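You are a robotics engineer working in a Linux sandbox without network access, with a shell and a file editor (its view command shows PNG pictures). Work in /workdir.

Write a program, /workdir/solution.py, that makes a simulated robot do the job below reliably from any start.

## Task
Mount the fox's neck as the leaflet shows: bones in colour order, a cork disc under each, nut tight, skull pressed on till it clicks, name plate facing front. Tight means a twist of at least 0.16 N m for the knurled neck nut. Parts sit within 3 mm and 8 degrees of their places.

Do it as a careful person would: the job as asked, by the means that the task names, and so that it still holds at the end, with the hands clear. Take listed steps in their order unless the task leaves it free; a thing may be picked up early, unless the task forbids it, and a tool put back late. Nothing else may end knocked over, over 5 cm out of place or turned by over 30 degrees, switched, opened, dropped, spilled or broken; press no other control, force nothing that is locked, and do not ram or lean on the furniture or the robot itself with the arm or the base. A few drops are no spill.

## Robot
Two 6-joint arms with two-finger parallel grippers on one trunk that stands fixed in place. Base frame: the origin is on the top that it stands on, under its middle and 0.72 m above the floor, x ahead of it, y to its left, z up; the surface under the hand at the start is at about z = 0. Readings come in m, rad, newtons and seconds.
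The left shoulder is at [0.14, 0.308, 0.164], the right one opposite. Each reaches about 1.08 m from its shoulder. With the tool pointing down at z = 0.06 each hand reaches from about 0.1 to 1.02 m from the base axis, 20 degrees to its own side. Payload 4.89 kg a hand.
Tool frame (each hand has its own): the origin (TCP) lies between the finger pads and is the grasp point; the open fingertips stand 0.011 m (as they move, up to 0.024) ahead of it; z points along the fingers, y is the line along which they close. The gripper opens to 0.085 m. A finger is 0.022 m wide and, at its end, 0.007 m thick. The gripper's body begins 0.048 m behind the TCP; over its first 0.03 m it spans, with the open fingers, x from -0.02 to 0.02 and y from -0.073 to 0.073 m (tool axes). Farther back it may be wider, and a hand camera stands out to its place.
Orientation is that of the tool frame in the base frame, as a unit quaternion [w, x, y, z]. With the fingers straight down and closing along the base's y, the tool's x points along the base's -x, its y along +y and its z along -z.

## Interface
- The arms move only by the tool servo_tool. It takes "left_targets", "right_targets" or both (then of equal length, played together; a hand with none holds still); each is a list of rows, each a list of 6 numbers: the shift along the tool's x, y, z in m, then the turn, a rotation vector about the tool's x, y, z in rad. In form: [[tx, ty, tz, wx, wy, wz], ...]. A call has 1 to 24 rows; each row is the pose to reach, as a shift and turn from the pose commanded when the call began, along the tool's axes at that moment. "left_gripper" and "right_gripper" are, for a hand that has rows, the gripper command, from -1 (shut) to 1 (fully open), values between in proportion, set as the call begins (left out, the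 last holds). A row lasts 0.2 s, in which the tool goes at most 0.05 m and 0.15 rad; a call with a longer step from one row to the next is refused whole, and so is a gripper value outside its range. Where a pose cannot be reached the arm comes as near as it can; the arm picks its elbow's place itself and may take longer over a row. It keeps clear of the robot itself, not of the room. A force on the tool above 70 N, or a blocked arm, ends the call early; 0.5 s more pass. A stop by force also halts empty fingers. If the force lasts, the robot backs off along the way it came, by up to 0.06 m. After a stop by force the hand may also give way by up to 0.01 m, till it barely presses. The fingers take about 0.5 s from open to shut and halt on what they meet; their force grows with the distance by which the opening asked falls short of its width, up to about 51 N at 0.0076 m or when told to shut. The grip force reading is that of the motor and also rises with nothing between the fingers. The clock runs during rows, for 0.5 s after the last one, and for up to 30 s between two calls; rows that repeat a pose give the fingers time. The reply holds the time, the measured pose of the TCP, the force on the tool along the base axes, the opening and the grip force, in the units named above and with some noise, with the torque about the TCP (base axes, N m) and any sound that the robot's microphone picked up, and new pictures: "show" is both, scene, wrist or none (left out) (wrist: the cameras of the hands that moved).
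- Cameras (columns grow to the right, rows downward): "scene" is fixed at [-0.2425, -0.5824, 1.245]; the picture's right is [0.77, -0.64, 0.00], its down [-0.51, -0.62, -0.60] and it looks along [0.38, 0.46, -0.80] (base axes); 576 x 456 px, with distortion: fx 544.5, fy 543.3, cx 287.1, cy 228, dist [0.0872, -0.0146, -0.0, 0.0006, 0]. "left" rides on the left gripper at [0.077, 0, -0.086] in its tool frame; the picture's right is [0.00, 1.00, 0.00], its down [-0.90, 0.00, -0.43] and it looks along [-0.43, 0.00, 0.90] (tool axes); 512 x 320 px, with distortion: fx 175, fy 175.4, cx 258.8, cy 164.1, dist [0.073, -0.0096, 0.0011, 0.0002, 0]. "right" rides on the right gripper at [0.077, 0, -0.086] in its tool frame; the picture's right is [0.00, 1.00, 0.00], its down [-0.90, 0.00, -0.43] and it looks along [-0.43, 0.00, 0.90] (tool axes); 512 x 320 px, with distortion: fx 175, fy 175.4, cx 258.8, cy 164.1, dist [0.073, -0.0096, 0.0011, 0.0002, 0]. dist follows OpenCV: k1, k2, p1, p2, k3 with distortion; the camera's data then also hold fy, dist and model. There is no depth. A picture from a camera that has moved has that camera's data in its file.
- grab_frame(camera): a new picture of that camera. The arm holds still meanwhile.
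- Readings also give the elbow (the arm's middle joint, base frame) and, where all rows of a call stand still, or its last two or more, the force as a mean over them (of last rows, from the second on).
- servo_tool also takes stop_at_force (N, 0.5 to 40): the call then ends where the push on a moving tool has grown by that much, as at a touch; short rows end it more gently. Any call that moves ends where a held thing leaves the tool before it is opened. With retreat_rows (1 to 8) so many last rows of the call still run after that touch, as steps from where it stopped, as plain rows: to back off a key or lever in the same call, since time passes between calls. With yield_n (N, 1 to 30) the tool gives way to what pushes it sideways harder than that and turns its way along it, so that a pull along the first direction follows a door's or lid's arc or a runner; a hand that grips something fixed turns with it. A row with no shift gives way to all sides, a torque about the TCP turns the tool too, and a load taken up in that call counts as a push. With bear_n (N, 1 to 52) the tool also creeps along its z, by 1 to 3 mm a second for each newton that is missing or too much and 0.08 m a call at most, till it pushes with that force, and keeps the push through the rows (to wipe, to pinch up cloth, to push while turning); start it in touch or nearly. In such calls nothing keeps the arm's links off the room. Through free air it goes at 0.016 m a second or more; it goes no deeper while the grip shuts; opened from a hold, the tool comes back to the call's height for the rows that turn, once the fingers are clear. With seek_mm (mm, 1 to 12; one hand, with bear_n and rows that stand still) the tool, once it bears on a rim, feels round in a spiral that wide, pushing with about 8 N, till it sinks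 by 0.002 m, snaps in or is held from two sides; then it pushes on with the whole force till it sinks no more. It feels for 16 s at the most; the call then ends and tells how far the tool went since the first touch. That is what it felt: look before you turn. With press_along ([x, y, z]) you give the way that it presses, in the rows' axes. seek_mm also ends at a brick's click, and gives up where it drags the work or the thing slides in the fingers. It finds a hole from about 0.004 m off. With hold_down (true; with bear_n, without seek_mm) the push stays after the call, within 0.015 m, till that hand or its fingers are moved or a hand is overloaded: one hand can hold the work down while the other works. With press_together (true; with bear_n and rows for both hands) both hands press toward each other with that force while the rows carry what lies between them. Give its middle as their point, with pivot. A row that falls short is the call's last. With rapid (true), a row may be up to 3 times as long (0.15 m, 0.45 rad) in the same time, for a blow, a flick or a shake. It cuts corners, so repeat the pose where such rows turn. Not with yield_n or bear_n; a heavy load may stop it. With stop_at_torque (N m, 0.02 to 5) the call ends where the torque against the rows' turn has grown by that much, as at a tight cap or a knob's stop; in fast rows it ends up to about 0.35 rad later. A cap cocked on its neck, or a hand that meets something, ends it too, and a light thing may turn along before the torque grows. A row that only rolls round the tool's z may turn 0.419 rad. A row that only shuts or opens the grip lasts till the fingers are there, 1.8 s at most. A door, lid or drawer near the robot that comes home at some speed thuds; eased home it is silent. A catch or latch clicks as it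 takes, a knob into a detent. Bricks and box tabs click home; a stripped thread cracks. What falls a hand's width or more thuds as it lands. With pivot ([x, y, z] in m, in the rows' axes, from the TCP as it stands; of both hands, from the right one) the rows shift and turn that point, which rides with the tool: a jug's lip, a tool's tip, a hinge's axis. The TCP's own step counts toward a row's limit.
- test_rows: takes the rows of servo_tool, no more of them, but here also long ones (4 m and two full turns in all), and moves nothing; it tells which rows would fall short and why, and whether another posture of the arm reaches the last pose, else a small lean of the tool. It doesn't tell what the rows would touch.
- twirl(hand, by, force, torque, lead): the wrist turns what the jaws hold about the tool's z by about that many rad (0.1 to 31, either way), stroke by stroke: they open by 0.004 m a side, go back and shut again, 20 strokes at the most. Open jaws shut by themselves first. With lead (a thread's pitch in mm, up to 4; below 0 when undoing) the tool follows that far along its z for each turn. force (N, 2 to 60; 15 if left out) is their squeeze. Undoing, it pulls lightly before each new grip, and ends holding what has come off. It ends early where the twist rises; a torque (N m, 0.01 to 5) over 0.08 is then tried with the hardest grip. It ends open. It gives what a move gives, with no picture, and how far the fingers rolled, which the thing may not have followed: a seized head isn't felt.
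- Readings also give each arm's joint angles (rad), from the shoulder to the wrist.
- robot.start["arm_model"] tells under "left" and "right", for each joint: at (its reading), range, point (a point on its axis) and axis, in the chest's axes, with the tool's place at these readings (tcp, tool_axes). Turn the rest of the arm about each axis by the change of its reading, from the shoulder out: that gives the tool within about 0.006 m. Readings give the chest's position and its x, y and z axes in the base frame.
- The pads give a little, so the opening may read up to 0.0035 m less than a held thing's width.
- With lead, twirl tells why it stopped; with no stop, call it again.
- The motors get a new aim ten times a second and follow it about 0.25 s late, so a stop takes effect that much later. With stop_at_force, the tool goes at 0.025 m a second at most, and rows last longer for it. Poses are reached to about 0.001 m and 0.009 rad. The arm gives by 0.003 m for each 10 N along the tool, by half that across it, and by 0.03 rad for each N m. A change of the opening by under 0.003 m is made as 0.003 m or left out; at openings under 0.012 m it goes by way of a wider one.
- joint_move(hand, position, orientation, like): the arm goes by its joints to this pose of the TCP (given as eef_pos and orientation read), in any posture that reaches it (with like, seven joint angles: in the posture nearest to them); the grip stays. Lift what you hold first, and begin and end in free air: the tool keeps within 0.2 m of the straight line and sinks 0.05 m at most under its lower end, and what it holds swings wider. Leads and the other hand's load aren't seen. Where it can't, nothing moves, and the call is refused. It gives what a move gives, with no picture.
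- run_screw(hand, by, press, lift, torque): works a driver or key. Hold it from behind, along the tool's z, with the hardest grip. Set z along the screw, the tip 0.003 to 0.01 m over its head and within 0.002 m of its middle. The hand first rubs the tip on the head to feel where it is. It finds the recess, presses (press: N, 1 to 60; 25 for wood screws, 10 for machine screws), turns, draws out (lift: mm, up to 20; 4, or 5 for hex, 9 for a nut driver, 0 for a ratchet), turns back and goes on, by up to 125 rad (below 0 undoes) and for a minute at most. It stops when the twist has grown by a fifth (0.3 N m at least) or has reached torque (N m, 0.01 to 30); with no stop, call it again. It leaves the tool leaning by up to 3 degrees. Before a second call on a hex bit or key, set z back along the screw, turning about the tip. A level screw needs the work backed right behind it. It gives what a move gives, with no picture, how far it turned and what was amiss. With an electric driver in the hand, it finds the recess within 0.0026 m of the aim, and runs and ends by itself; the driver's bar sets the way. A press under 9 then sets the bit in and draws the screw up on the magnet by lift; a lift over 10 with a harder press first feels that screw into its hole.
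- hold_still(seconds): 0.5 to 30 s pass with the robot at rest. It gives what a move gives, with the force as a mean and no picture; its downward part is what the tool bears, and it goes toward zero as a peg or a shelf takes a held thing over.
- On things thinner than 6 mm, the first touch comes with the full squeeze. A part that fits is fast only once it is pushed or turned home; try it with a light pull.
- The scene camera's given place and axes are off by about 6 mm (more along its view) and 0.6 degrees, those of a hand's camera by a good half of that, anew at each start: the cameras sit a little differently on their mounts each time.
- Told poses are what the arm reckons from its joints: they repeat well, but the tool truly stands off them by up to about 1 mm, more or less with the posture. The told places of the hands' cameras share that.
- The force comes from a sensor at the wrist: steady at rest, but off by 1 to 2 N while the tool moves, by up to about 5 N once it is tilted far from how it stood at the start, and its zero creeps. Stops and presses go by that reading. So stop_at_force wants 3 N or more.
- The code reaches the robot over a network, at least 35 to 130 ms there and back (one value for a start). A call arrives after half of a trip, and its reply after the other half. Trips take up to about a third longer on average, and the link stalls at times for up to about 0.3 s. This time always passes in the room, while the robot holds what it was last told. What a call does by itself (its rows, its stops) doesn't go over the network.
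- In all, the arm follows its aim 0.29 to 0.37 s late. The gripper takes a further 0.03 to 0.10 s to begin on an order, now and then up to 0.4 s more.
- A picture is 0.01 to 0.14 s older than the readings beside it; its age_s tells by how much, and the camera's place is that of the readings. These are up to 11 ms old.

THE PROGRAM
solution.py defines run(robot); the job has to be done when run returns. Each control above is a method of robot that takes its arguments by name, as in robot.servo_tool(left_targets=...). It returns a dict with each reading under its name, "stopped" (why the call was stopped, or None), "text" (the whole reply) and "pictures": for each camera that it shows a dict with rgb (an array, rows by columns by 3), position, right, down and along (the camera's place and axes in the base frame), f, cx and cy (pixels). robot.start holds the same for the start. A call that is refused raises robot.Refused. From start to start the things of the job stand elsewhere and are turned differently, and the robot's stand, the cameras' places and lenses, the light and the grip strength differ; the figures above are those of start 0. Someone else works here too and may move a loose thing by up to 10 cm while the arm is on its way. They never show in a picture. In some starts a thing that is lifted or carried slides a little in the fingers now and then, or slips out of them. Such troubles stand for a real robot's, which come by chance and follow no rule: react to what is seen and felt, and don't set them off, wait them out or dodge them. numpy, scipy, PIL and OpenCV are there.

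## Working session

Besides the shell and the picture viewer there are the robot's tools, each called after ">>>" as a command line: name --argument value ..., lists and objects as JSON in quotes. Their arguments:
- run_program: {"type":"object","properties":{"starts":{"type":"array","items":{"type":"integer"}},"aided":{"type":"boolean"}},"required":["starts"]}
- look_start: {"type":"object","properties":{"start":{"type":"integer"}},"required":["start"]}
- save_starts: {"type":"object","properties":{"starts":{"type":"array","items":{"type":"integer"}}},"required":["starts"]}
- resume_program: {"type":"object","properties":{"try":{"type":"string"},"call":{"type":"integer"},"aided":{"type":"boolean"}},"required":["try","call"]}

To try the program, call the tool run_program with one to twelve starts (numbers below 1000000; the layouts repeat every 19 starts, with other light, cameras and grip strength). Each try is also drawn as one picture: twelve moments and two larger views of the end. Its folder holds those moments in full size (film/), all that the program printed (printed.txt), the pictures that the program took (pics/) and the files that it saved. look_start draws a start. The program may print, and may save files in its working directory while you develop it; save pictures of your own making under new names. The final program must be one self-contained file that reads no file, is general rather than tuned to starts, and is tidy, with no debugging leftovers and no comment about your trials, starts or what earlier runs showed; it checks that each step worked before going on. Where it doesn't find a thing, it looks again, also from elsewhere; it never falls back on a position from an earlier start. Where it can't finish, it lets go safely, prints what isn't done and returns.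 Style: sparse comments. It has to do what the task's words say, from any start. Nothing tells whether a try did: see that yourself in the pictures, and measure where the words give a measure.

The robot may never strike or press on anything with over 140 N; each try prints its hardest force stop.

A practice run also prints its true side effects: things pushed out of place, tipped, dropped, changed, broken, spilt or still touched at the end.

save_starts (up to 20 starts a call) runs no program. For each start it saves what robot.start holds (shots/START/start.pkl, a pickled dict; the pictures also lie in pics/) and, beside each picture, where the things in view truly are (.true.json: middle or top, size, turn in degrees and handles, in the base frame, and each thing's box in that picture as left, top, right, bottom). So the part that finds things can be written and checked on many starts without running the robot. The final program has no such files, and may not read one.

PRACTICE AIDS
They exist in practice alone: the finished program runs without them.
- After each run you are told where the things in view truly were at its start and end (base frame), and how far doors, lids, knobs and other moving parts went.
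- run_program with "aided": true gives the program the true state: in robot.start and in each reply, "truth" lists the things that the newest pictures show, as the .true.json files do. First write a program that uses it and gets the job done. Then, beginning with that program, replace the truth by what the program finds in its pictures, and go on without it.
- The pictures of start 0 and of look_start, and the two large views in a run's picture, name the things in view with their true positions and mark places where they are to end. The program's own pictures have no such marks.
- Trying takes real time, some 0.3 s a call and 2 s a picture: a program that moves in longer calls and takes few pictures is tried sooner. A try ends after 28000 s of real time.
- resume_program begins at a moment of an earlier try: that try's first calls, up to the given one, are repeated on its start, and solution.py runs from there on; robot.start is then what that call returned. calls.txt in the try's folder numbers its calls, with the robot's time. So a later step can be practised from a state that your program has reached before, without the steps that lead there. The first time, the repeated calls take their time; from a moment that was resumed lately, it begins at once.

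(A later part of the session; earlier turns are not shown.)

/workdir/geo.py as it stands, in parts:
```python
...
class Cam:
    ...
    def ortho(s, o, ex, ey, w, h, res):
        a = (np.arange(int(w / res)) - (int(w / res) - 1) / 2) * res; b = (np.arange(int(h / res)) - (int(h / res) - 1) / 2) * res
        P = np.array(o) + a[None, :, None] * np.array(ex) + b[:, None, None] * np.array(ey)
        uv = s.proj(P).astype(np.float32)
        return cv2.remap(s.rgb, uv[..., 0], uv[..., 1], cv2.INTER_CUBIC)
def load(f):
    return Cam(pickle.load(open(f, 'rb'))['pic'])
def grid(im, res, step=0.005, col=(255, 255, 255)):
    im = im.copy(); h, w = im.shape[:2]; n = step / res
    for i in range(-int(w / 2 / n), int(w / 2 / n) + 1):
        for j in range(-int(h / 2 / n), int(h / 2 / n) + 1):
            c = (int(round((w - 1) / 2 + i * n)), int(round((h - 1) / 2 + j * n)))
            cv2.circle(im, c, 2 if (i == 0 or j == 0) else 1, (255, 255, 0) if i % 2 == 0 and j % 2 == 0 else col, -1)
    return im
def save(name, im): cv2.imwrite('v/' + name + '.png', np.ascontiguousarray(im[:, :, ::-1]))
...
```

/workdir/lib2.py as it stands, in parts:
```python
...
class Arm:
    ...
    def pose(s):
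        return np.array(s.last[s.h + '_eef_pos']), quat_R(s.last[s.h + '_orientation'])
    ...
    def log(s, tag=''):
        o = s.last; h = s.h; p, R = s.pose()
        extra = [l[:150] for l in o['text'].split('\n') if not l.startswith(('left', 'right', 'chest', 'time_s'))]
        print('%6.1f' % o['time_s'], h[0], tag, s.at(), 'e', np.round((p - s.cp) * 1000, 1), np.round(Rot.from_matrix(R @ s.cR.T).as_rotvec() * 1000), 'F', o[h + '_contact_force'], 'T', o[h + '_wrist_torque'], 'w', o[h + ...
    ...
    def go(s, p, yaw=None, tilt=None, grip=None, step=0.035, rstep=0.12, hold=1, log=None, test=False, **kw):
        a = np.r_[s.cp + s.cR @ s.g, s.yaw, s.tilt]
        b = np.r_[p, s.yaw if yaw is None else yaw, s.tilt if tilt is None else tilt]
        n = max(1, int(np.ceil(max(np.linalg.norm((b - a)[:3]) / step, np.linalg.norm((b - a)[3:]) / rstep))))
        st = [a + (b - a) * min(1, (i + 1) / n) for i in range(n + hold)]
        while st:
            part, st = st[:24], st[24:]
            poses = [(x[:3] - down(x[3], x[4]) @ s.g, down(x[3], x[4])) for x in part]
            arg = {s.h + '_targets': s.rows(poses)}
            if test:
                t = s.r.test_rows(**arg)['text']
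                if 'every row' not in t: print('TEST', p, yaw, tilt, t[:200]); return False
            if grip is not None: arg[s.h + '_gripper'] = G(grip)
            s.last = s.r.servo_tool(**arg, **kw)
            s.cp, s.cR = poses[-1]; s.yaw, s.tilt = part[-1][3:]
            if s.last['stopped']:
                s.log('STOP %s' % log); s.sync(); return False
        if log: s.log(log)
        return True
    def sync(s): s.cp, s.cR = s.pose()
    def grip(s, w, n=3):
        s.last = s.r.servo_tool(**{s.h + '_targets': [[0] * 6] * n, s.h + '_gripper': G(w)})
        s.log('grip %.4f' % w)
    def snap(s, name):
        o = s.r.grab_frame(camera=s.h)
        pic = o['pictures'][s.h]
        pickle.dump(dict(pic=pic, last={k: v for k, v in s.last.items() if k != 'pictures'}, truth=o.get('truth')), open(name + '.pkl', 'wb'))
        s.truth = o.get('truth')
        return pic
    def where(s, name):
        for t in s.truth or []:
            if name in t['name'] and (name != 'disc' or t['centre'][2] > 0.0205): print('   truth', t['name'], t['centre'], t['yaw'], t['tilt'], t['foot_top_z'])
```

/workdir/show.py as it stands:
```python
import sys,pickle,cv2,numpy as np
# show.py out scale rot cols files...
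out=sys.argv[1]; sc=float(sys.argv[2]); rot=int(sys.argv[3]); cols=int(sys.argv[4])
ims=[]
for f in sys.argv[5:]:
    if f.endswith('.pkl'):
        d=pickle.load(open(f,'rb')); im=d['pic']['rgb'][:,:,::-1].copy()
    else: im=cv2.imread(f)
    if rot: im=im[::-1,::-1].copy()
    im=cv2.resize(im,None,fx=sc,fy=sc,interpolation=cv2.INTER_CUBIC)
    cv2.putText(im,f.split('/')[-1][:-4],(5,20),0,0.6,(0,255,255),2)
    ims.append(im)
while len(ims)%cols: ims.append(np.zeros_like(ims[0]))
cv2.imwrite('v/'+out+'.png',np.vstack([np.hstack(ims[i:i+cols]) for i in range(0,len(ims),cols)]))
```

```bash
cd /workdir; D=runs/006_start0; cat $D/printed.txt | cut -c1-200;  python3 show.py a 1.2 1 3 $D/c_grip.pkl $D/c_up.pkl $D/c_seat.pkl $D/d_above.pkl $D/d_over.pkl $D/d_out.pkl $D/p_grip.pkl $D/p_up.pkl $D/p_over.pkl $D/p_240.pkl $D/p_150.pkl $D/p_out.pkl
```

```text
   6.6 r park [ 0.2998 -0.2003  0.1501] e [-0.2 -0.3  0.1] [ 1.  4. -0.] F [2.3, -2.1, 1.9] T [0.08, 0.33, 0.38] w 0.0853 0.1 []
  11.7 l above [0.3628 0.3937 0.0399] e [-0.2 -0.3 -0.1] [0. 1. 3.] F [1.6, 1.0, 0.8] T [-0.09, 0.09, -0.14] w 0.0605 0.0 []
  13.7 l at [0.363  0.3939 0.0167] e [-0.  -0.1  0.2] [0. 1. 3.] F [1.8, 0.8, 0.7] T [-0.1, 0.1, -0.16] w 0.0605 0.1 []
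  15.7 l grip 0.0340 [0.3631 0.3938 0.0168] e [ 0.1 -0.1  0.3] [-1.  1.  3.] F [1.5, 0.5, 1.0] T [-0.08, 0.04, -0.12] w 0.0384 18.8 []
   truth wooden collar [0.363, 0.393, 0.018] -52.0 1 [0.009, 0.028]
  17.0 l lift [0.3628 0.3936 0.0701] e [-0.2 -0.3  0.1] [-1.  1.  3.] F [1.2, 0.6, -0.3] T [-0.14, 0.12, -0.11] w 0.0384 18.9 []
  19.3 l near [0.3238 0.1658 0.0699] e [-0.3 -0.8 -0.1] [-3. -2. -3.] F [1.0, 1.9, -0.2] T [-0.29, 0.11, -0.08] w 0.0384 19.3 []
  21.4 l up [0.3072 0.1085 0.2653] e [-0.9 -0.3  0.3] [-2. -1. -1.] F [1.5, 1.3, -0.5] T [-0.24, 0.17, -0.13] w 0.0384 18.9 []
  22.5 l over [0.2991 0.0799 0.2624] e [-0.9 -0.1  0.4] [-0. -2. -4.] F [1.6, 1.5, 0.2] T [-0.17, 0.13, -0.14] w 0.0384 19.1 []
   truth wooden collar [0.298, 0.079, 0.264] -36.0 1 [0.254, 0.273]
  24.6 l down [0.3    0.0801 0.24  ] e [ 0.1  0.1 -0. ] [-1. -1. -4.] F [1.0, 0.7, 0.2] T [-0.11, 0.08, -0.1] w 0.0384 19.8 []
   truth wooden collar [0.299, 0.079, 0.241] -36.0 1 [0.232, 0.251]
  27.1 l down [0.3006 0.0803 0.2101] e [0.6 0.3 0.1] [-0. -2. -4.] F [3.3, 3.8, 2.0] T [-0.09, 0.07, -0.1] w 0.038 18.6 []
  28.6 l STOP down [0.3002 0.0802 0.1958] e [ 0.3  0.2 15.8] [-1. -1. -4.] F [1.6, 1.6, -0.6] T [-0.22, 0.12, -0.09] w 0.038 18.0 ["stopped in row 5 (left hand): the force on the tool changed by as mu
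  29.7 l STOP seat [0.3001 0.0804 0.195 ] e [-0.   0.3 95.2] [ 0. -3.  2.] F [1.4, 1.5, -0.6] T [-0.19, 0.09, -0.1] w 0.038 18.6 ["stopped in row 3 (left hand): the force on the tool changed by as muc
   truth wooden collar [0.3, 0.08, 0.197] -34.0 1 [0.187, 0.206]
   truth slate plinth [0.29, 0.11, 0.126] -90.0 0 [0.009, 0.242]
  31.2 l grip 0.0500 [0.2995 0.0795 0.195 ] e [-0.6 -0.9 -0.1] [-1.  0. -3.] F [1.2, 1.0, 0.6] T [-0.1, 0.11, -0.13] w 0.0504 0.0 ['heard: thud']
   truth wooden collar [0.3, 0.08, 0.042] -37.0 0 [0.033, 0.051]
  32.5 l out [0.3123 0.1274 0.2352] e [-0.5 -0.3  0.3] [2. 2. 2.] F [1.2, 0.7, -0.4] T [-0.2, 0.12, -0.14] w 0.0504 0.1 []
  36.5 l above [0.2181 0.3939 0.0504] e [-1.8 -1.1  0.4] [3. 6. 4.] F [2.0, 1.1, 0.8] T [-0.12, 0.12, -0.01] w 0.0363 0.0 []
  38.9 l at [0.2181 0.3942 0.0198] e [-1.8 -0.8 -0.2] [3. 6. 4.] F [2.3, 1.6, 0.9] T [-0.14, 0.15, 0.04] w 0.0363 0.0 []
  40.4 l grip 0.0210 [0.2181 0.3943 0.0197] e [-1.8 -0.8 -0.3] [4. 6. 1.] F [2.0, 1.5, 1.2] T [-0.12, 0.09, 0.04] w 0.0221 4.3 ['stopped in row 3 (left hand): the held thing left the tool; the command
  41.7 l lift [0.2182 0.3941 0.0705] e [-1.7 -1.   0.5] [5. 4. 3.] F [1.9, 2.0, -0.1] T [-0.21, 0.24, 0.06] w 0.0221 4.4 []
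  44.4 l near [0.3232 0.1661 0.0685] e [-0.8 -0.7 -1.4] [7. 7. 3.] F [0.7, 1.3, 0.5] T [-0.14, 0.06, -0.06] w 0.0221 3.9 []
  46.5 l up [0.3081 0.1077 0.2633] e [ 0.1 -1.3 -1.6] [7. 5. 4.] F [0.8, 1.1, -0.2] T [-0.21, 0.08, -0.08] w 0.0221 4.8 []
  47.5 l over [0.3002 0.0787 0.2603] e [ 0.3 -1.4 -1.6] [7. 7. 3.] F [1.2, 1.1, 0.2] T [-0.16, 0.1, -0.13] w 0.0221 5.5 []
   truth cork disc [0.3, 0.081, 0.26] -40.0 1 [0.258, 0.262]
  49.7 l down [0.3002 0.0787 0.2378] e [ 0.3 -1.4 -2.1] [7. 7. 3.] F [1.2, 0.6, 0.2] T [-0.15, 0.12, -0.13] w 0.0221 5.0 []
   truth cork disc [0.301, 0.081, 0.238] -40.0 1 [0.236, 0.24]
  52.2 l down [0.3002 0.0783 0.2079] e [ 0.3 -1.8 -2. ] [7. 7. 3.] F [1.2, 1.1, 0.9] T [-0.09, 0.1, -0.13] w 0.0216 4.5 []
  54.4 l down [0.3    0.0784 0.1785] e [ 0.1 -1.7 -1.4] [7. 7. 3.] F [1.5, 0.8, 0.3] T [-0.11, 0.1, -0.16] w 0.0216 4.3 []
  56.7 l down [0.2997 0.0789 0.148 ] e [-0.2 -1.2 -1.9] [7. 7. 3.] F [1.3, 0.5, 0.9] T [-0.03, 0.09, -0.12] w 0.0216 4.2 []
   truth cork disc [0.3, 0.081, 0.149] -38.0 1 [0.147, 0.151]
  59.0 l down [0.2995 0.0789 0.1187] e [-0.4 -1.2 -1.2] [7. 7. 3.] F [1.1, 0.7, 0.9] T [-0.04, 0.09, -0.09] w 0.0216 4.3 []
  61.2 l down [0.2999 0.0794 0.0884] e [ 0.  -0.7 -1.5] [7. 7. 3.] F [1.1, 0.5, 0.8] T [-0.06, 0.09, -0.15] w 0.0216 3.6 []
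  63.8 l STOP seat [0.2998 0.0791 0.0569] e [-0.1 -0.9  6.9] [2. 7. 5.] F [1.4, 0.9, 0.6] T [-0.17, 0.05, -0.09] w 0.0239 22.0 ["stopped in row 10 (left hand): the force on the tool changed by as much
   truth cork disc [0.299, 0.08, 0.054] -38.0 0 [0.052, 0.056]
   truth slate plinth [0.29, 0.11, 0.126] -90.0 0 [0.009, 0.242]
  65.3 l grip 0.0340 [0.2997 0.0791 0.057 ] e [-0.1  0.   0.1] [-1. -1. -1.] F [1.5, 1.0, 0.6] T [-0.12, 0.12, -0.16] w 0.0336 0.0 []
   truth cork disc [0.299, 0.08, 0.053] -38.0 0 [0.051, 0.055]
  66.6 l out [0.3124 0.1271 0.0972] e [-0.7 -0.2  0.2] [-1. -1. -4.] F [1.0, 0.8, -0.1] T [-0.15, 0.11, -0.12] w 0.0336 0.2 []
  71.3 r above [ 0.3664 -0.3792  0.0498] e [-0.5 -0.2 -0.2] [0. 5. 2.] F [2.9, -1.3, 1.0] T [0.08, 0.38, 0.43] w 0.0521 0.0 []
  73.6 r at [ 0.3663 -0.3792  0.0176] e [-0.6 -0.2 -0.2] [ 1.  4. -0.] F [2.2, -2.0, 2.0] T [0.05, 0.31, 0.36] w 0.0521 0.0 []
  75.0 r grip 0.0350 [ 0.3663 -0.3793  0.0176] e [-0.6 -0.3 -0.2] [ 1.  4. -0.] F [2.2, -1.9, 2.4] T [0.01, 0.33, 0.38] w 0.038 18.6 []
   truth purple neck bone [0.367, -0.401, 0.018] -89.0 0 [0.009, 0.026]
  76.3 r lift [ 0.3662 -0.3796  0.0698] e [-0.7 -0.6 -0.2] [ 1.  4. -0.] F [2.2, -2.0, 0.3] T [0.22, 0.33, 0.34] w 0.038 18.9 []
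  79.4 r near [ 0.2993 -0.0097  0.0704] e [-0.7  0.3  0.4] [0. 5. 2.] F [2.4, -1.5, 1.4] T [0.06, 0.32, 0.37] w 0.038 18.7 []
  81.5 r up [0.3    0.0498 0.2654] e [ 0.1 -0.2  0.4] [ 1.  4. -0.] F [3.3, -1.7, 1.7] T [0.04, 0.42, 0.45] w 0.038 19.5 []
  82.6 r over [0.3004 0.079  0.2619] e [ 0.5 -1.  -0.1] [0. 5. 2.] F [3.1, -2.4, 0.8] T [0.18, 0.38, 0.45] w 0.038 19.1 []
   truth purple neck bone [0.301, 0.058, 0.26] -90.0 4 [0.249, 0.271]
  84.2 r STOP down [0.3006 0.0792 0.2502] e [ 0.7 -0.8 10.3] [-2.  4. -0.] F [2.8, -1.3, 0.9] T [0.11, 0.37, 0.42] w 0.038 19.3 ["stopped in row 5 (right hand): the force on the tool changed by as muc
  87.1 r STOP seat [0.3003 0.079  0.2126] e [ 0.1 -0.6 56.5] [-0.  6.  0.] F [2.6, -1.6, 1.6] T [0.02, 0.34, 0.39] w 0.038 19.7 ["stopped in row 12 (right hand): the force on the tool changed by as mu
   truth purple neck bone [0.301, 0.058, 0.213] -90.0 1 [0.204, 0.222]
   truth slate plinth [0.29, 0.11, 0.126] -90.0 0 [0.009, 0.242]
  88.6 r grip 0.0500 [0.3003 0.079  0.2125] e [0. 0. 0.] [-1. -1. -1.] F [2.5, -1.6, 1.6] T [0.04, 0.33, 0.37] w 0.05 0.0 []
   truth purple neck bone [0.3, 0.057, 0.064] -91.0 0 [0.055, 0.072]
  89.9 r out [0.2996 0.0295 0.2525] e [-0.9  0.5 -0.1] [ 0. -6. -1.] F [2.6, -2.2, 1.7] T [0.1, 0.36, 0.39] w 0.05 0.0 []Traceback (most recent call last):
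  File "/workdir/show.py", line 7, in <module>
    d=pickle.load(open(f,'rb')); im=d['pic']['rgb'][:,:,::-1].copy()
                  ~~~~^^^^^^^^
FileNotFoundError: [Errno 2] No such file or directory: 'runs/006_start0/p_240.pkl'
```

View /workdir/v/a.png

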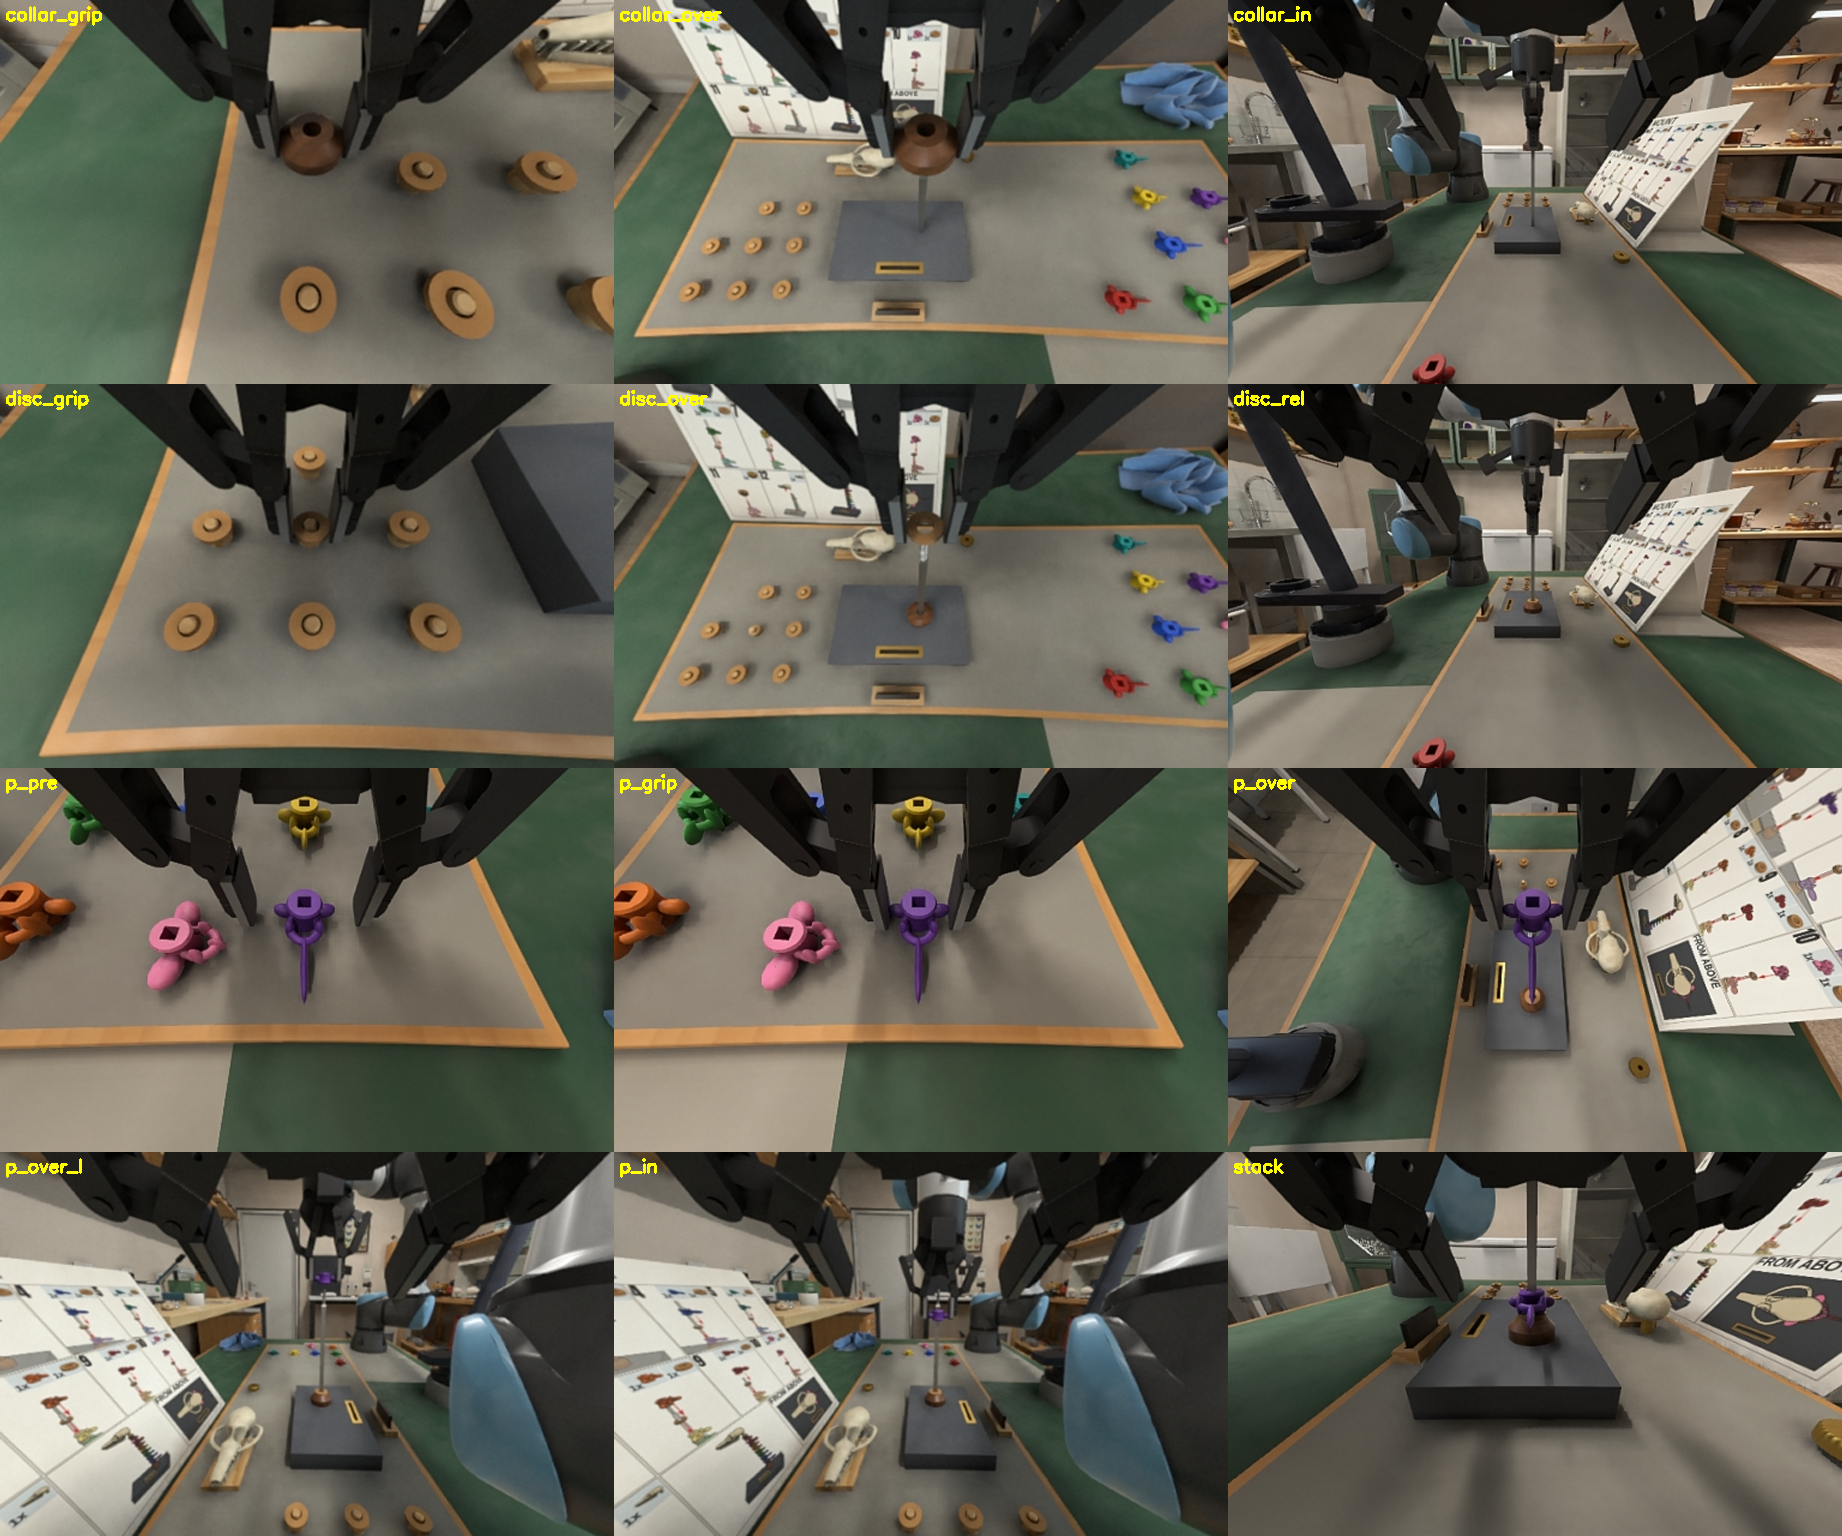

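```bash
cd /workdir; D=runs/006_start0; grep -o "the commanded pose.*" $D/printed.txt | sort | uniq -c;  python3 show.py a 1.2 1 3 $D/c_grip.pkl $D/c_up.pkl $D/c_seat.pkl $D/d_above.pkl $D/d_over.pkl $D/d_out.pkl $D/p_grip.pkl $D/p_up.pkl $D/p_over.pkl; python3 - <<'EOF'
import pickle
for n in ['c_seat','d_grip','p_seat']:
    t=pickle.load(open(f'runs/006_start0/{n}.pkl','rb'))['last']
    print([l for l in t['text'].split('\n') if not l.startswith(('left','right','chest'))], t['stopped'], [k for k in t if not k.startswith(('left','right','chest'))])
EOF
```

```text
      1 the commanded pose is now the measured one']
      1 the commanded pose now lies on the row's line, as far along as "]
      2 the commanded pose now lies on the row's line, as far along as t"]
      2 the commanded pose now lies on the row's line, as far along as th"]
['time_s: 29.7', "stopped in row 3 (left hand): the force on the tool changed by as much as was asked; the commanded pose now lies on the row's line, as far along as the tool got"] stopped in row 3 (left hand): the force on the tool changed by as much as was asked; the commanded pose now lies on the row's line, as far along as the tool got ['stopped', 'text', 'time_s', 'stopped in row 3 (left hand)', 'truth']
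['time_s: 40.4', 'stopped in row 3 (left hand): the held thing left the tool; the commanded pose is now the measured one'] stopped in row 3 (left hand): the held thing left the tool; the commanded pose is now the measured one ['stopped', 'text', 'time_s', 'stopped in row 3 (left hand)', 'truth']
['time_s: 87.1', "stopped in row 12 (right hand): the force on the tool changed by as much as was asked; the commanded pose now lies on the row's line, as far along as the tool got"] stopped in row 12 (right hand): the force on the tool changed by as much as was asked; the commanded pose now lies on the row's line, as far along as the tool got ['stopped', 'text', 'time_s', 'stopped in row 12 (right hand)', 'truth']
```

View /workdir/v/a.png

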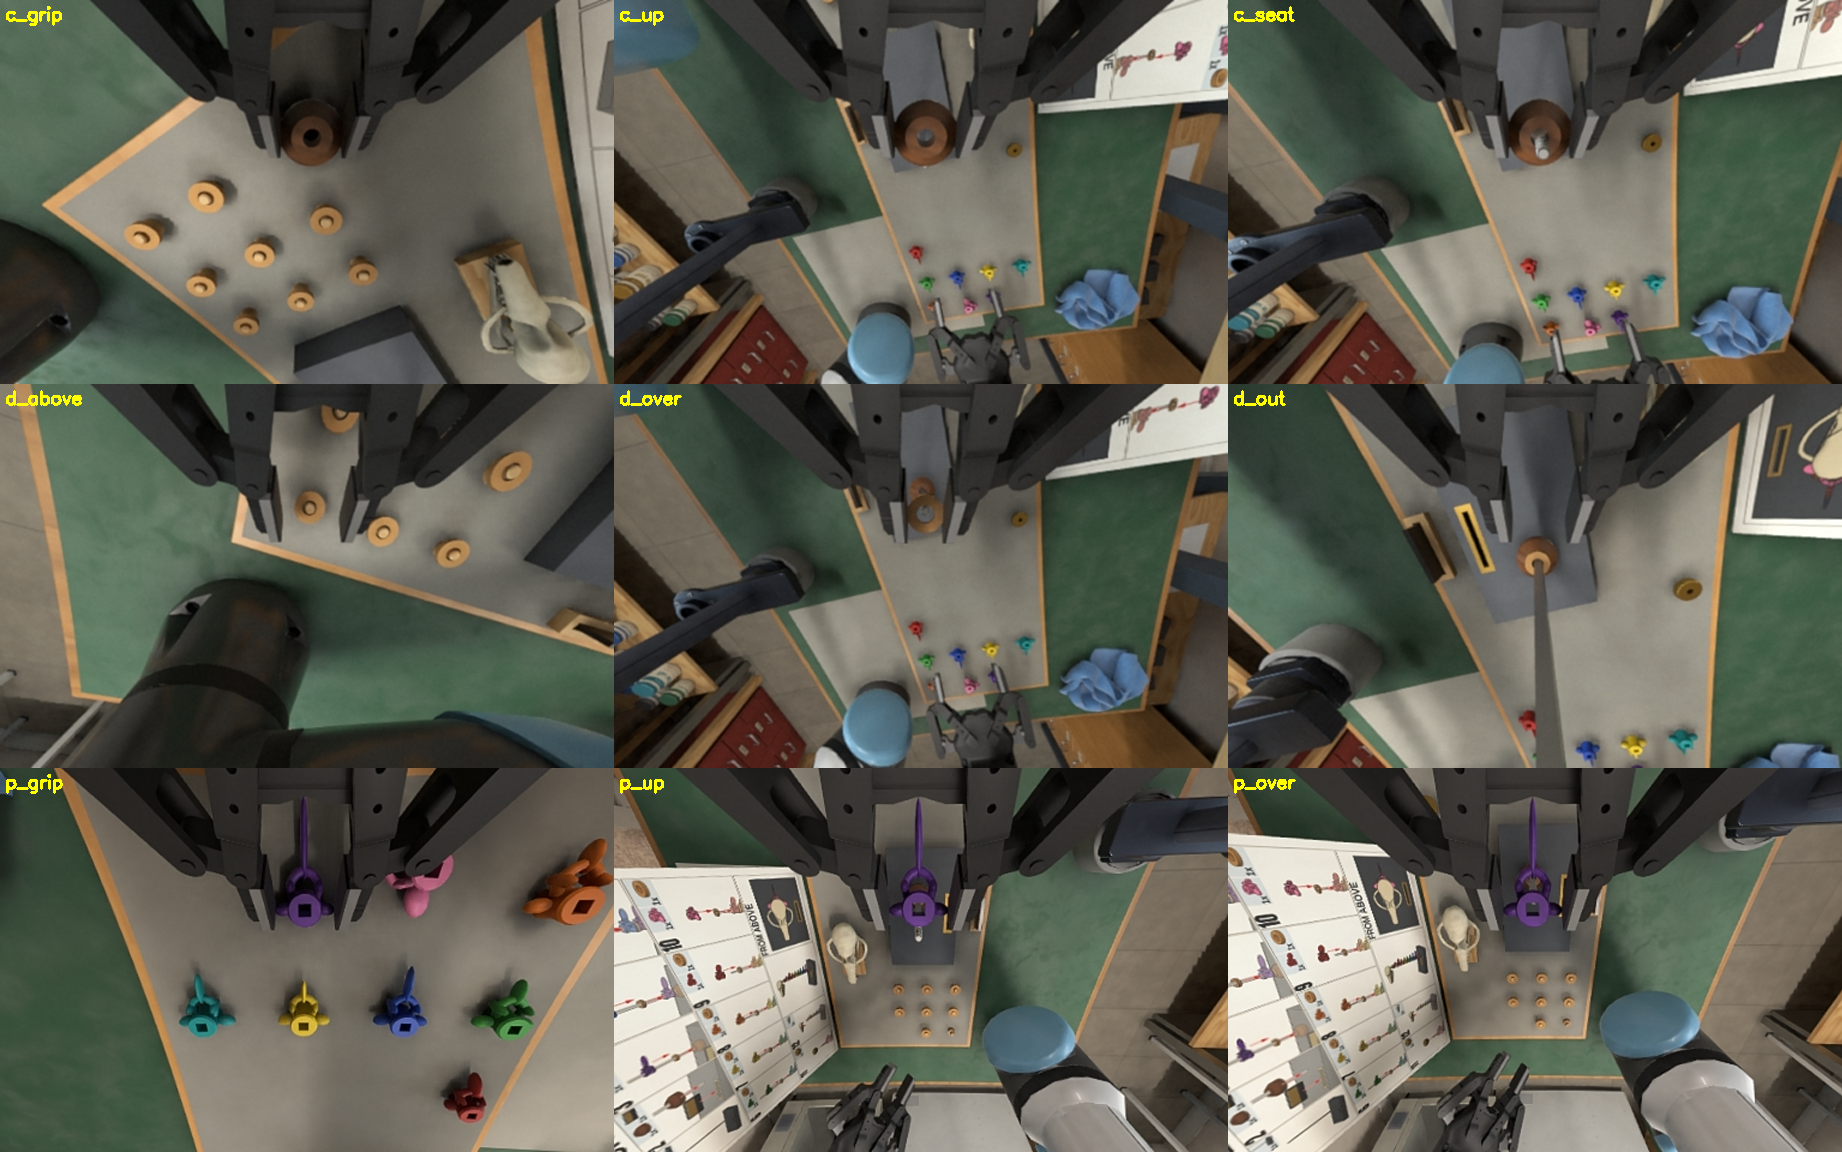

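```bash
cd /workdir; python3 - <<'EOF'
s=open('lib2.py').read()
s=s.replace("""            s.cp, s.cR = poses[-1]; s.yaw, s.tilt = part[-1][3:]
            if s.last['stopped']:
                s.log('STOP %s' % log); s.sync(); return False
""","""            p0 = s.cp
            s.cp, s.cR = poses[-1]; s.yaw, s.tilt = part[-1][3:]
            if s.last['stopped']:
                if "row's line" in s.last['stopped']:
                    d = s.cp - p0; s.cp = p0 + d * np.dot(s.pose()[0] - p0, d) / np.dot(d, d)
                else: s.sync()
                s.log('STOP %s' % log); return False
""").replace("l[:150]","l[:400]")
open('lib2.py','w').write(s)
EOF
cat > body.py <<'EOF'
CAM = np.array([0.077, 0, -0.086])
def run(robot):
    L, R = Arm(robot, 'left'), Arm(robot, 'right')
    T = 0.87
    def rod(z): return np.array([0.30, 0.08, z])
    def look(A, c, yaw, tilt, name):
        g = A.g; A.g = CAM; A.go(c, yaw, tilt, test=True); A.snap(name); A.g = g
    R.go([0.42, -0.1, 0.3])
    look(R, [0.43, 0.0, 0.14], -1.57, T, 'nut_top')
    look(R, [0.43, 0.15, 0.18], -1.57, T, 'skull_top0')
    look(R, [0.43, 0.19, 0.18], -1.57, T, 'skull_top1')
    R.go([0.43, -0.05, 0.2])
    R.go([0.40, -0.15, 0.2], 0, 0)
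    look(R, [0.43, -0.08, 0.2], 1.57, -0.7, 'x0')
    look(R, [0.40, 0.0, 0.075], 1.57, -0.7, 'skull_back')
    look(R, [0.43, -0.08, 0.2], 1.57, -0.7, 'x1')
    R.go([0.44, 0, 0.1], 0, 0, grip=0.04)
    R.go([0.44, 0, 0.036], log='at', stop_at_force=5, step=0.005)
    R.grip(0.021); R.snap('n_grip'); R.where('nut')
    R.go([0.44, 0, 0.29]); R.go(rod(0.285), log='over'); R.snap('n_over'); R.where('nut')
    L.go([0.35, 0.4, 0.3])
    look(L, [0.30, 0.26, 0.26], -1.57, -0.95, 'n_obs')
    R.go(rod(0.255), log='touch', stop_at_force=4, step=0.003); L.snap('n_touch'); L.where('nut')
    for k in range(4):
        R.last = robot.twirl(hand='right', by=12, force=15, lead=1.0, torque=0.2); R.sync(); R.log('twirl'); L.snap('n_tw%d' % k); L.where('nut'); L.where('plinth')
    R.yaw = 0
    R.grip(0.05)
    p, Q = R.pose(); R.go(p + [0, 0, 0.05]); R.snap('n_done')
    R.go([0.35, -0.2, 0.3])
    look(R, [0.32, -0.14, 0.22], 1.57, -0.95, 'x2')
    L.go([0.42, 0.3, 0.3], -1.57, 0)
    L.go([0.43, 0.147, 0.12], grip=0.07, test=True); L.snap('s_above')
    L.go([0.43, 0.147, 0.047], log='at', stop_at_force=5, step=0.005); L.snap('s_pre')
    L.grip(0.0); L.snap('s_grip'); L.where('skull')
    L.go([0.43, 0.147, 0.33], log='up'); L.where('skull')
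    L.go([0.36, 0.06, 0.33])
    look(R, [0.36, -0.07, 0.23], 1.57, -1.2, 's_under0')
    L.go([0.36, 0.06, 0.33], 0.0); R.snap('s_under1')
    L.go([0.36, 0.06, 0.33], -1.57)
    look(R, [0.36, -0.14, 0.22], 1.57, -0.95, 's_side')
    L.go([0.43, 0.147, 0.33]); L.go([0.43, 0.147, 0.06]); L.go([0.43, 0.147, 0.046], log='back', stop_at_force=5, step=0.005); L.grip(0.07)
    L.go([0.43, 0.147, 0.2]); L.go([0.35, 0.3, 0.3], 0)
    # is the plinth loose?
    R.go([0.30, -0.1, 0.3], 0, 0)
    R.go([0.30, -0.02, 0.045], grip=0.0, hold=3)
    R.go([0.30, 0.02, 0.045], log='push plinth', stop_at_force=25, step=0.003); R.snap('push'); R.where('plinth')
    R.go([0.30, -0.02, 0.045]); R.go([0.3, -0.05, 0.2])
EOF
cat lib2.py body.py > solution.py
```

```text
(no output)
```

>>> run_program --starts '[8]' --aided true

```text
start 8: the program crashed; ended at 78 s after 44 calls; force stops 0; side effects: none; picture: runs/007_start8/film.png
truly, at the start (base frame, m): slate plinth middle [0.29, 0.11, 0.126], turned -90.0 degrees; wooden collar middle [0.425, 0.326, 0.018], turned 5.0 degrees; purple neck bone middle [0.367, -0.401, 0.018], turned -90.0 degrees; blue neck bone middle [0.291, -0.308, 0.018], turned -90.0 degrees; teal neck bone middle [0.443, -0.305, 0.018], turned -90.0 degrees; green neck bone middle [0.215, -0.303, 0.018], turned -90.0 degrees; yellow neck bone middle [0.376, -0.292, 0.018], turned 135.0 degrees; cork disc middle [0.28, 0.395, 0.02], turned -90.0 degrees; orange neck bone middle [0.215, -0.389, 0.018], turned -90.0 degrees; cork disc middle [0.34, 0.275, 0.02], turned -90.0 degrees; red neck bone middle [0.215, -0.206, 0.018], turned -90.0 degrees; cork disc middle [0.34, 0.335, 0.02], turned -90.0 degrees; pink neck bone middle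 [0.291, -0.386, 0.018], turned -90.0 degrees; knurled neck nut middle [0.44, 0.0, 0.016], turned -90.0 degrees; vixen skull middle [0.43, 0.187, 0.035], turned -90.0 degrees; fox neck leaflet middle [0.595, 0.25, 0.133], turned -90.0 degrees
truly, at the end (base frame, m): slate plinth middle [0.29, 0.11, 0.126], turned -90.0 degrees; wooden collar middle [0.425, 0.326, 0.018], turned 5.0 degrees; purple neck bone middle [0.367, -0.401, 0.018], turned -90.0 degrees; teal neck bone middle [0.443, -0.305, 0.018], turned -90.0 degrees; cork disc middle [0.28, 0.275, 0.02], turned -90.0 degrees; green neck bone middle [0.215, -0.303, 0.018], turned -90.0 degrees; cork disc middle [0.28, 0.335, 0.02], turned -90.0 degrees; yellow neck bone middle [0.376, -0.292, 0.018], turned 135.0 degrees; cork disc middle [0.28, 0.395, 0.02], turned -90.0 degrees; orange neck bone middle [0.215, -0.389, 0.018], turned -90.0 degrees; cork disc middle [0.34, 0.275, 0.02], turned -90.0 degrees; red neck bone middle [0.215, -0.206, 0.018], turned -90.0 degrees; cork disc middle [0.34, 0.335, 0.02], turned -90.0 degrees; pink neck bone middle [0.291, -0.386, 0.018], turned -90.0 degrees; fox name plate middle [0.192, 0.11, 0.029], turned -90.0 degrees; knurled neck nut middle [0.3, 0.08, 0.232], turned 170.0 degrees
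.] F [0.2, 0.3, 0.4] T [-0.05, 0.0, -0.01] w 0.026 19.8 []
   truth knurled neck nut [0.44, 0.001, 0.016] -90.0 1 [0.009, 0.022]
  40.1 r over [0.3001 0.08   0.2846] e [ 0.1  0.  -0.4] [ 4. -2.  4.] F [0.0, -0.1, -0.6] T [0.0, -0.02, 0.0] w 0.026 20.0 []
  49.2 r STOP touch [0.3001 0.0799 0.2681] e [ 0.1 -0.1  0. ] [ 2. -2.  4.] F [0.5, -0.2, 0.5] T [-0.11, 0.08, -0.01] w 0.026 19.7 ["stopped in row 8 (right hand): the force on the tool changed by as much as was asked; the commanded pose now lies on the row's line, as far along as the tool got"]
  68.8 r twirl [0.3002 0.0801 0.266 ] e [0. 0. 0.] [0. 0. 0.] F [-0.8, 0.4, 0.0] T [-0.08, -0.11, -0.01] w 0.0 36.8 ['fingers rolled: 1.745', 'strokes: 2', 'stopped: the grip shut on nothing']
   truth slate plinth [0.29, 0.11, 0.126] -90.0 0 [0.009, 0.242]
  71.3 r twirl [0.3002 0.0801 0.266 ] e [0. 0. 0.] [0. 0. 0.] F [-0.8, 0.4, 0.4] T [-0.08, -0.12, 0.0] w 0.0 36.5 ['fingers rolled: 0.0', 'strokes: 0', 'stopped: the jaws are shut, and hold nothing']
   truth slate plinth [0.29, 0.11, 0.126] -90.0 0 [0.009, 0.242]
  73.7 r twirl [0.3002 0.0801 0.266 ] e [0. 0. 0.] [0. 0. 0.] F [-0.7, 0.6, 0.2] T [-0.1, -0.1, -0.01] w 0.0 37.1 ['fingers rolled: 0.0', 'strokes: 0', 'stopped: the jaws are shut, and hold nothing']
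   truth slate plinth [0.29, 0.11, 0.126] -90.0 0 [0.009, 0.242]
  76.2 r twirl [0.3002 0.0801 0.266 ] e [0. 0. 0.] [0. 0. 0.] F [-1.1, 0.5, 0.2] T [-0.08, -0.16, 0.0] w 0.0 37.0 ['fingers rolled: 0.0', 'strokes: 0', 'stopped: the jaws are shut, and hold nothing']
   truth slate plinth [0.29, 0.11, 0.126] -90.0 0 [0.009, 0.242]
  78.1 r grip 0.0500 [0.3002 0.0801 0.266 ] e [0. 0. 0.] [0. 0. 0.] F [-0.8, 0.2, -0.1] T [-0.04, -0.12, -0.01] w 0.0496 0.0 []
Traceback (most recent call last):
  File "solution.py", line 91, in run
    p, Q = R.pose(); R.go(p + [0, 0, 0.05]); R.snap('n_done')
                     ~~~~^^^^^^^^^^^^^^^^^^
  File "solution.py", line 41, in go
    s.last = s.r.servo_tool(**arg, **kw)
             ~~~~~~~~~~~~~~^^^^^^^^^^^^^
Refused: row 1 steps farther than a row can; nothing moved
```

```bash
cd /workdir; D=runs/007_start8; head -8 $D/printed.txt | cut -c1-250; python3 - <<'EOF'
from geo import *
D='runs/007_start8/'
ims=[]
for n in ['n_obs','n_touch','n_tw0']:
    c=load(D+n+'.pkl'); ims.append(grid(c.ortho([0.30,0.08,0.245],[-1,0,0],[0,0,-1],0.07,0.1,0.0002),0.0002))
c=load(D+'skull_back.pkl'); ims.append(grid(c.ortho([0.43,0.14,0.035],[1,0,0],[0,0,-1],0.1,0.1,0.0002),0.0002))
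a=np.hstack(ims)
ims=[]
for n in ['skull_top0','skull_top1']:
    c=load(D+n+'.pkl'); ims.append(grid(c.ortho([0.43,0.187,0.04],[0,-1,0],[-1,0,0],0.155,0.1,0.0002),0.0002))
save('a',np.vstack([a,np.hstack(ims)[:,:a.shape[1]]]))
EOF
python3 show.py b 1.2 1 3 $D/nut_top.pkl $D/n_grip.pkl $D/n_over.pkl
```

```text
  33.8 r at [0.44   0.0006 0.0362] e [0.  0.6 0.2] [ 4. -2.  4.] F [0.4, 0.6, 0.2] T [-0.11, 0.04, -0.02] w 0.0409 0.0 []
  35.4 r grip 0.0210 [0.44   0.0006 0.0363] e [0.  0.6 0.3] [ 4. -2.  4.] F [0.2, 0.3, 0.4] T [-0.05, 0.0, -0.01] w 0.026 19.8 []
   truth knurled neck nut [0.44, 0.001, 0.016] -90.0 1 [0.009, 0.022]
  40.1 r over [0.3001 0.08   0.2846] e [ 0.1  0.  -0.4] [ 4. -2.  4.] F [0.0, -0.1, -0.6] T [0.0, -0.02, 0.0] w 0.026 20.0 []
  49.2 r STOP touch [0.3001 0.0799 0.2681] e [ 0.1 -0.1  0. ] [ 2. -2.  4.] F [0.5, -0.2, 0.5] T [-0.11, 0.08, -0.01] w 0.026 19.7 ["stopped in row 8 (right hand): the force on the tool changed by as much as was asked; the commanded pose now lies on 
  68.8 r twirl [0.3002 0.0801 0.266 ] e [0. 0. 0.] [0. 0. 0.] F [-0.8, 0.4, 0.0] T [-0.08, -0.11, -0.01] w 0.0 36.8 ['fingers rolled: 1.745', 'strokes: 2', 'stopped: the grip shut on nothing']
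   truth slate plinth [0.29, 0.11, 0.126] -90.0 0 [0.009, 0.242]
  71.3 r twirl [0.3002 0.0801 0.266 ] e [0. 0. 0.] [0. 0. 0.] F [-0.8, 0.4, 0.4] T [-0.08, -0.12, 0.0] w 0.0 36.5 ['fingers rolled: 0.0', 'strokes: 0', 'stopped: the jaws are shut, and hold nothing']
```

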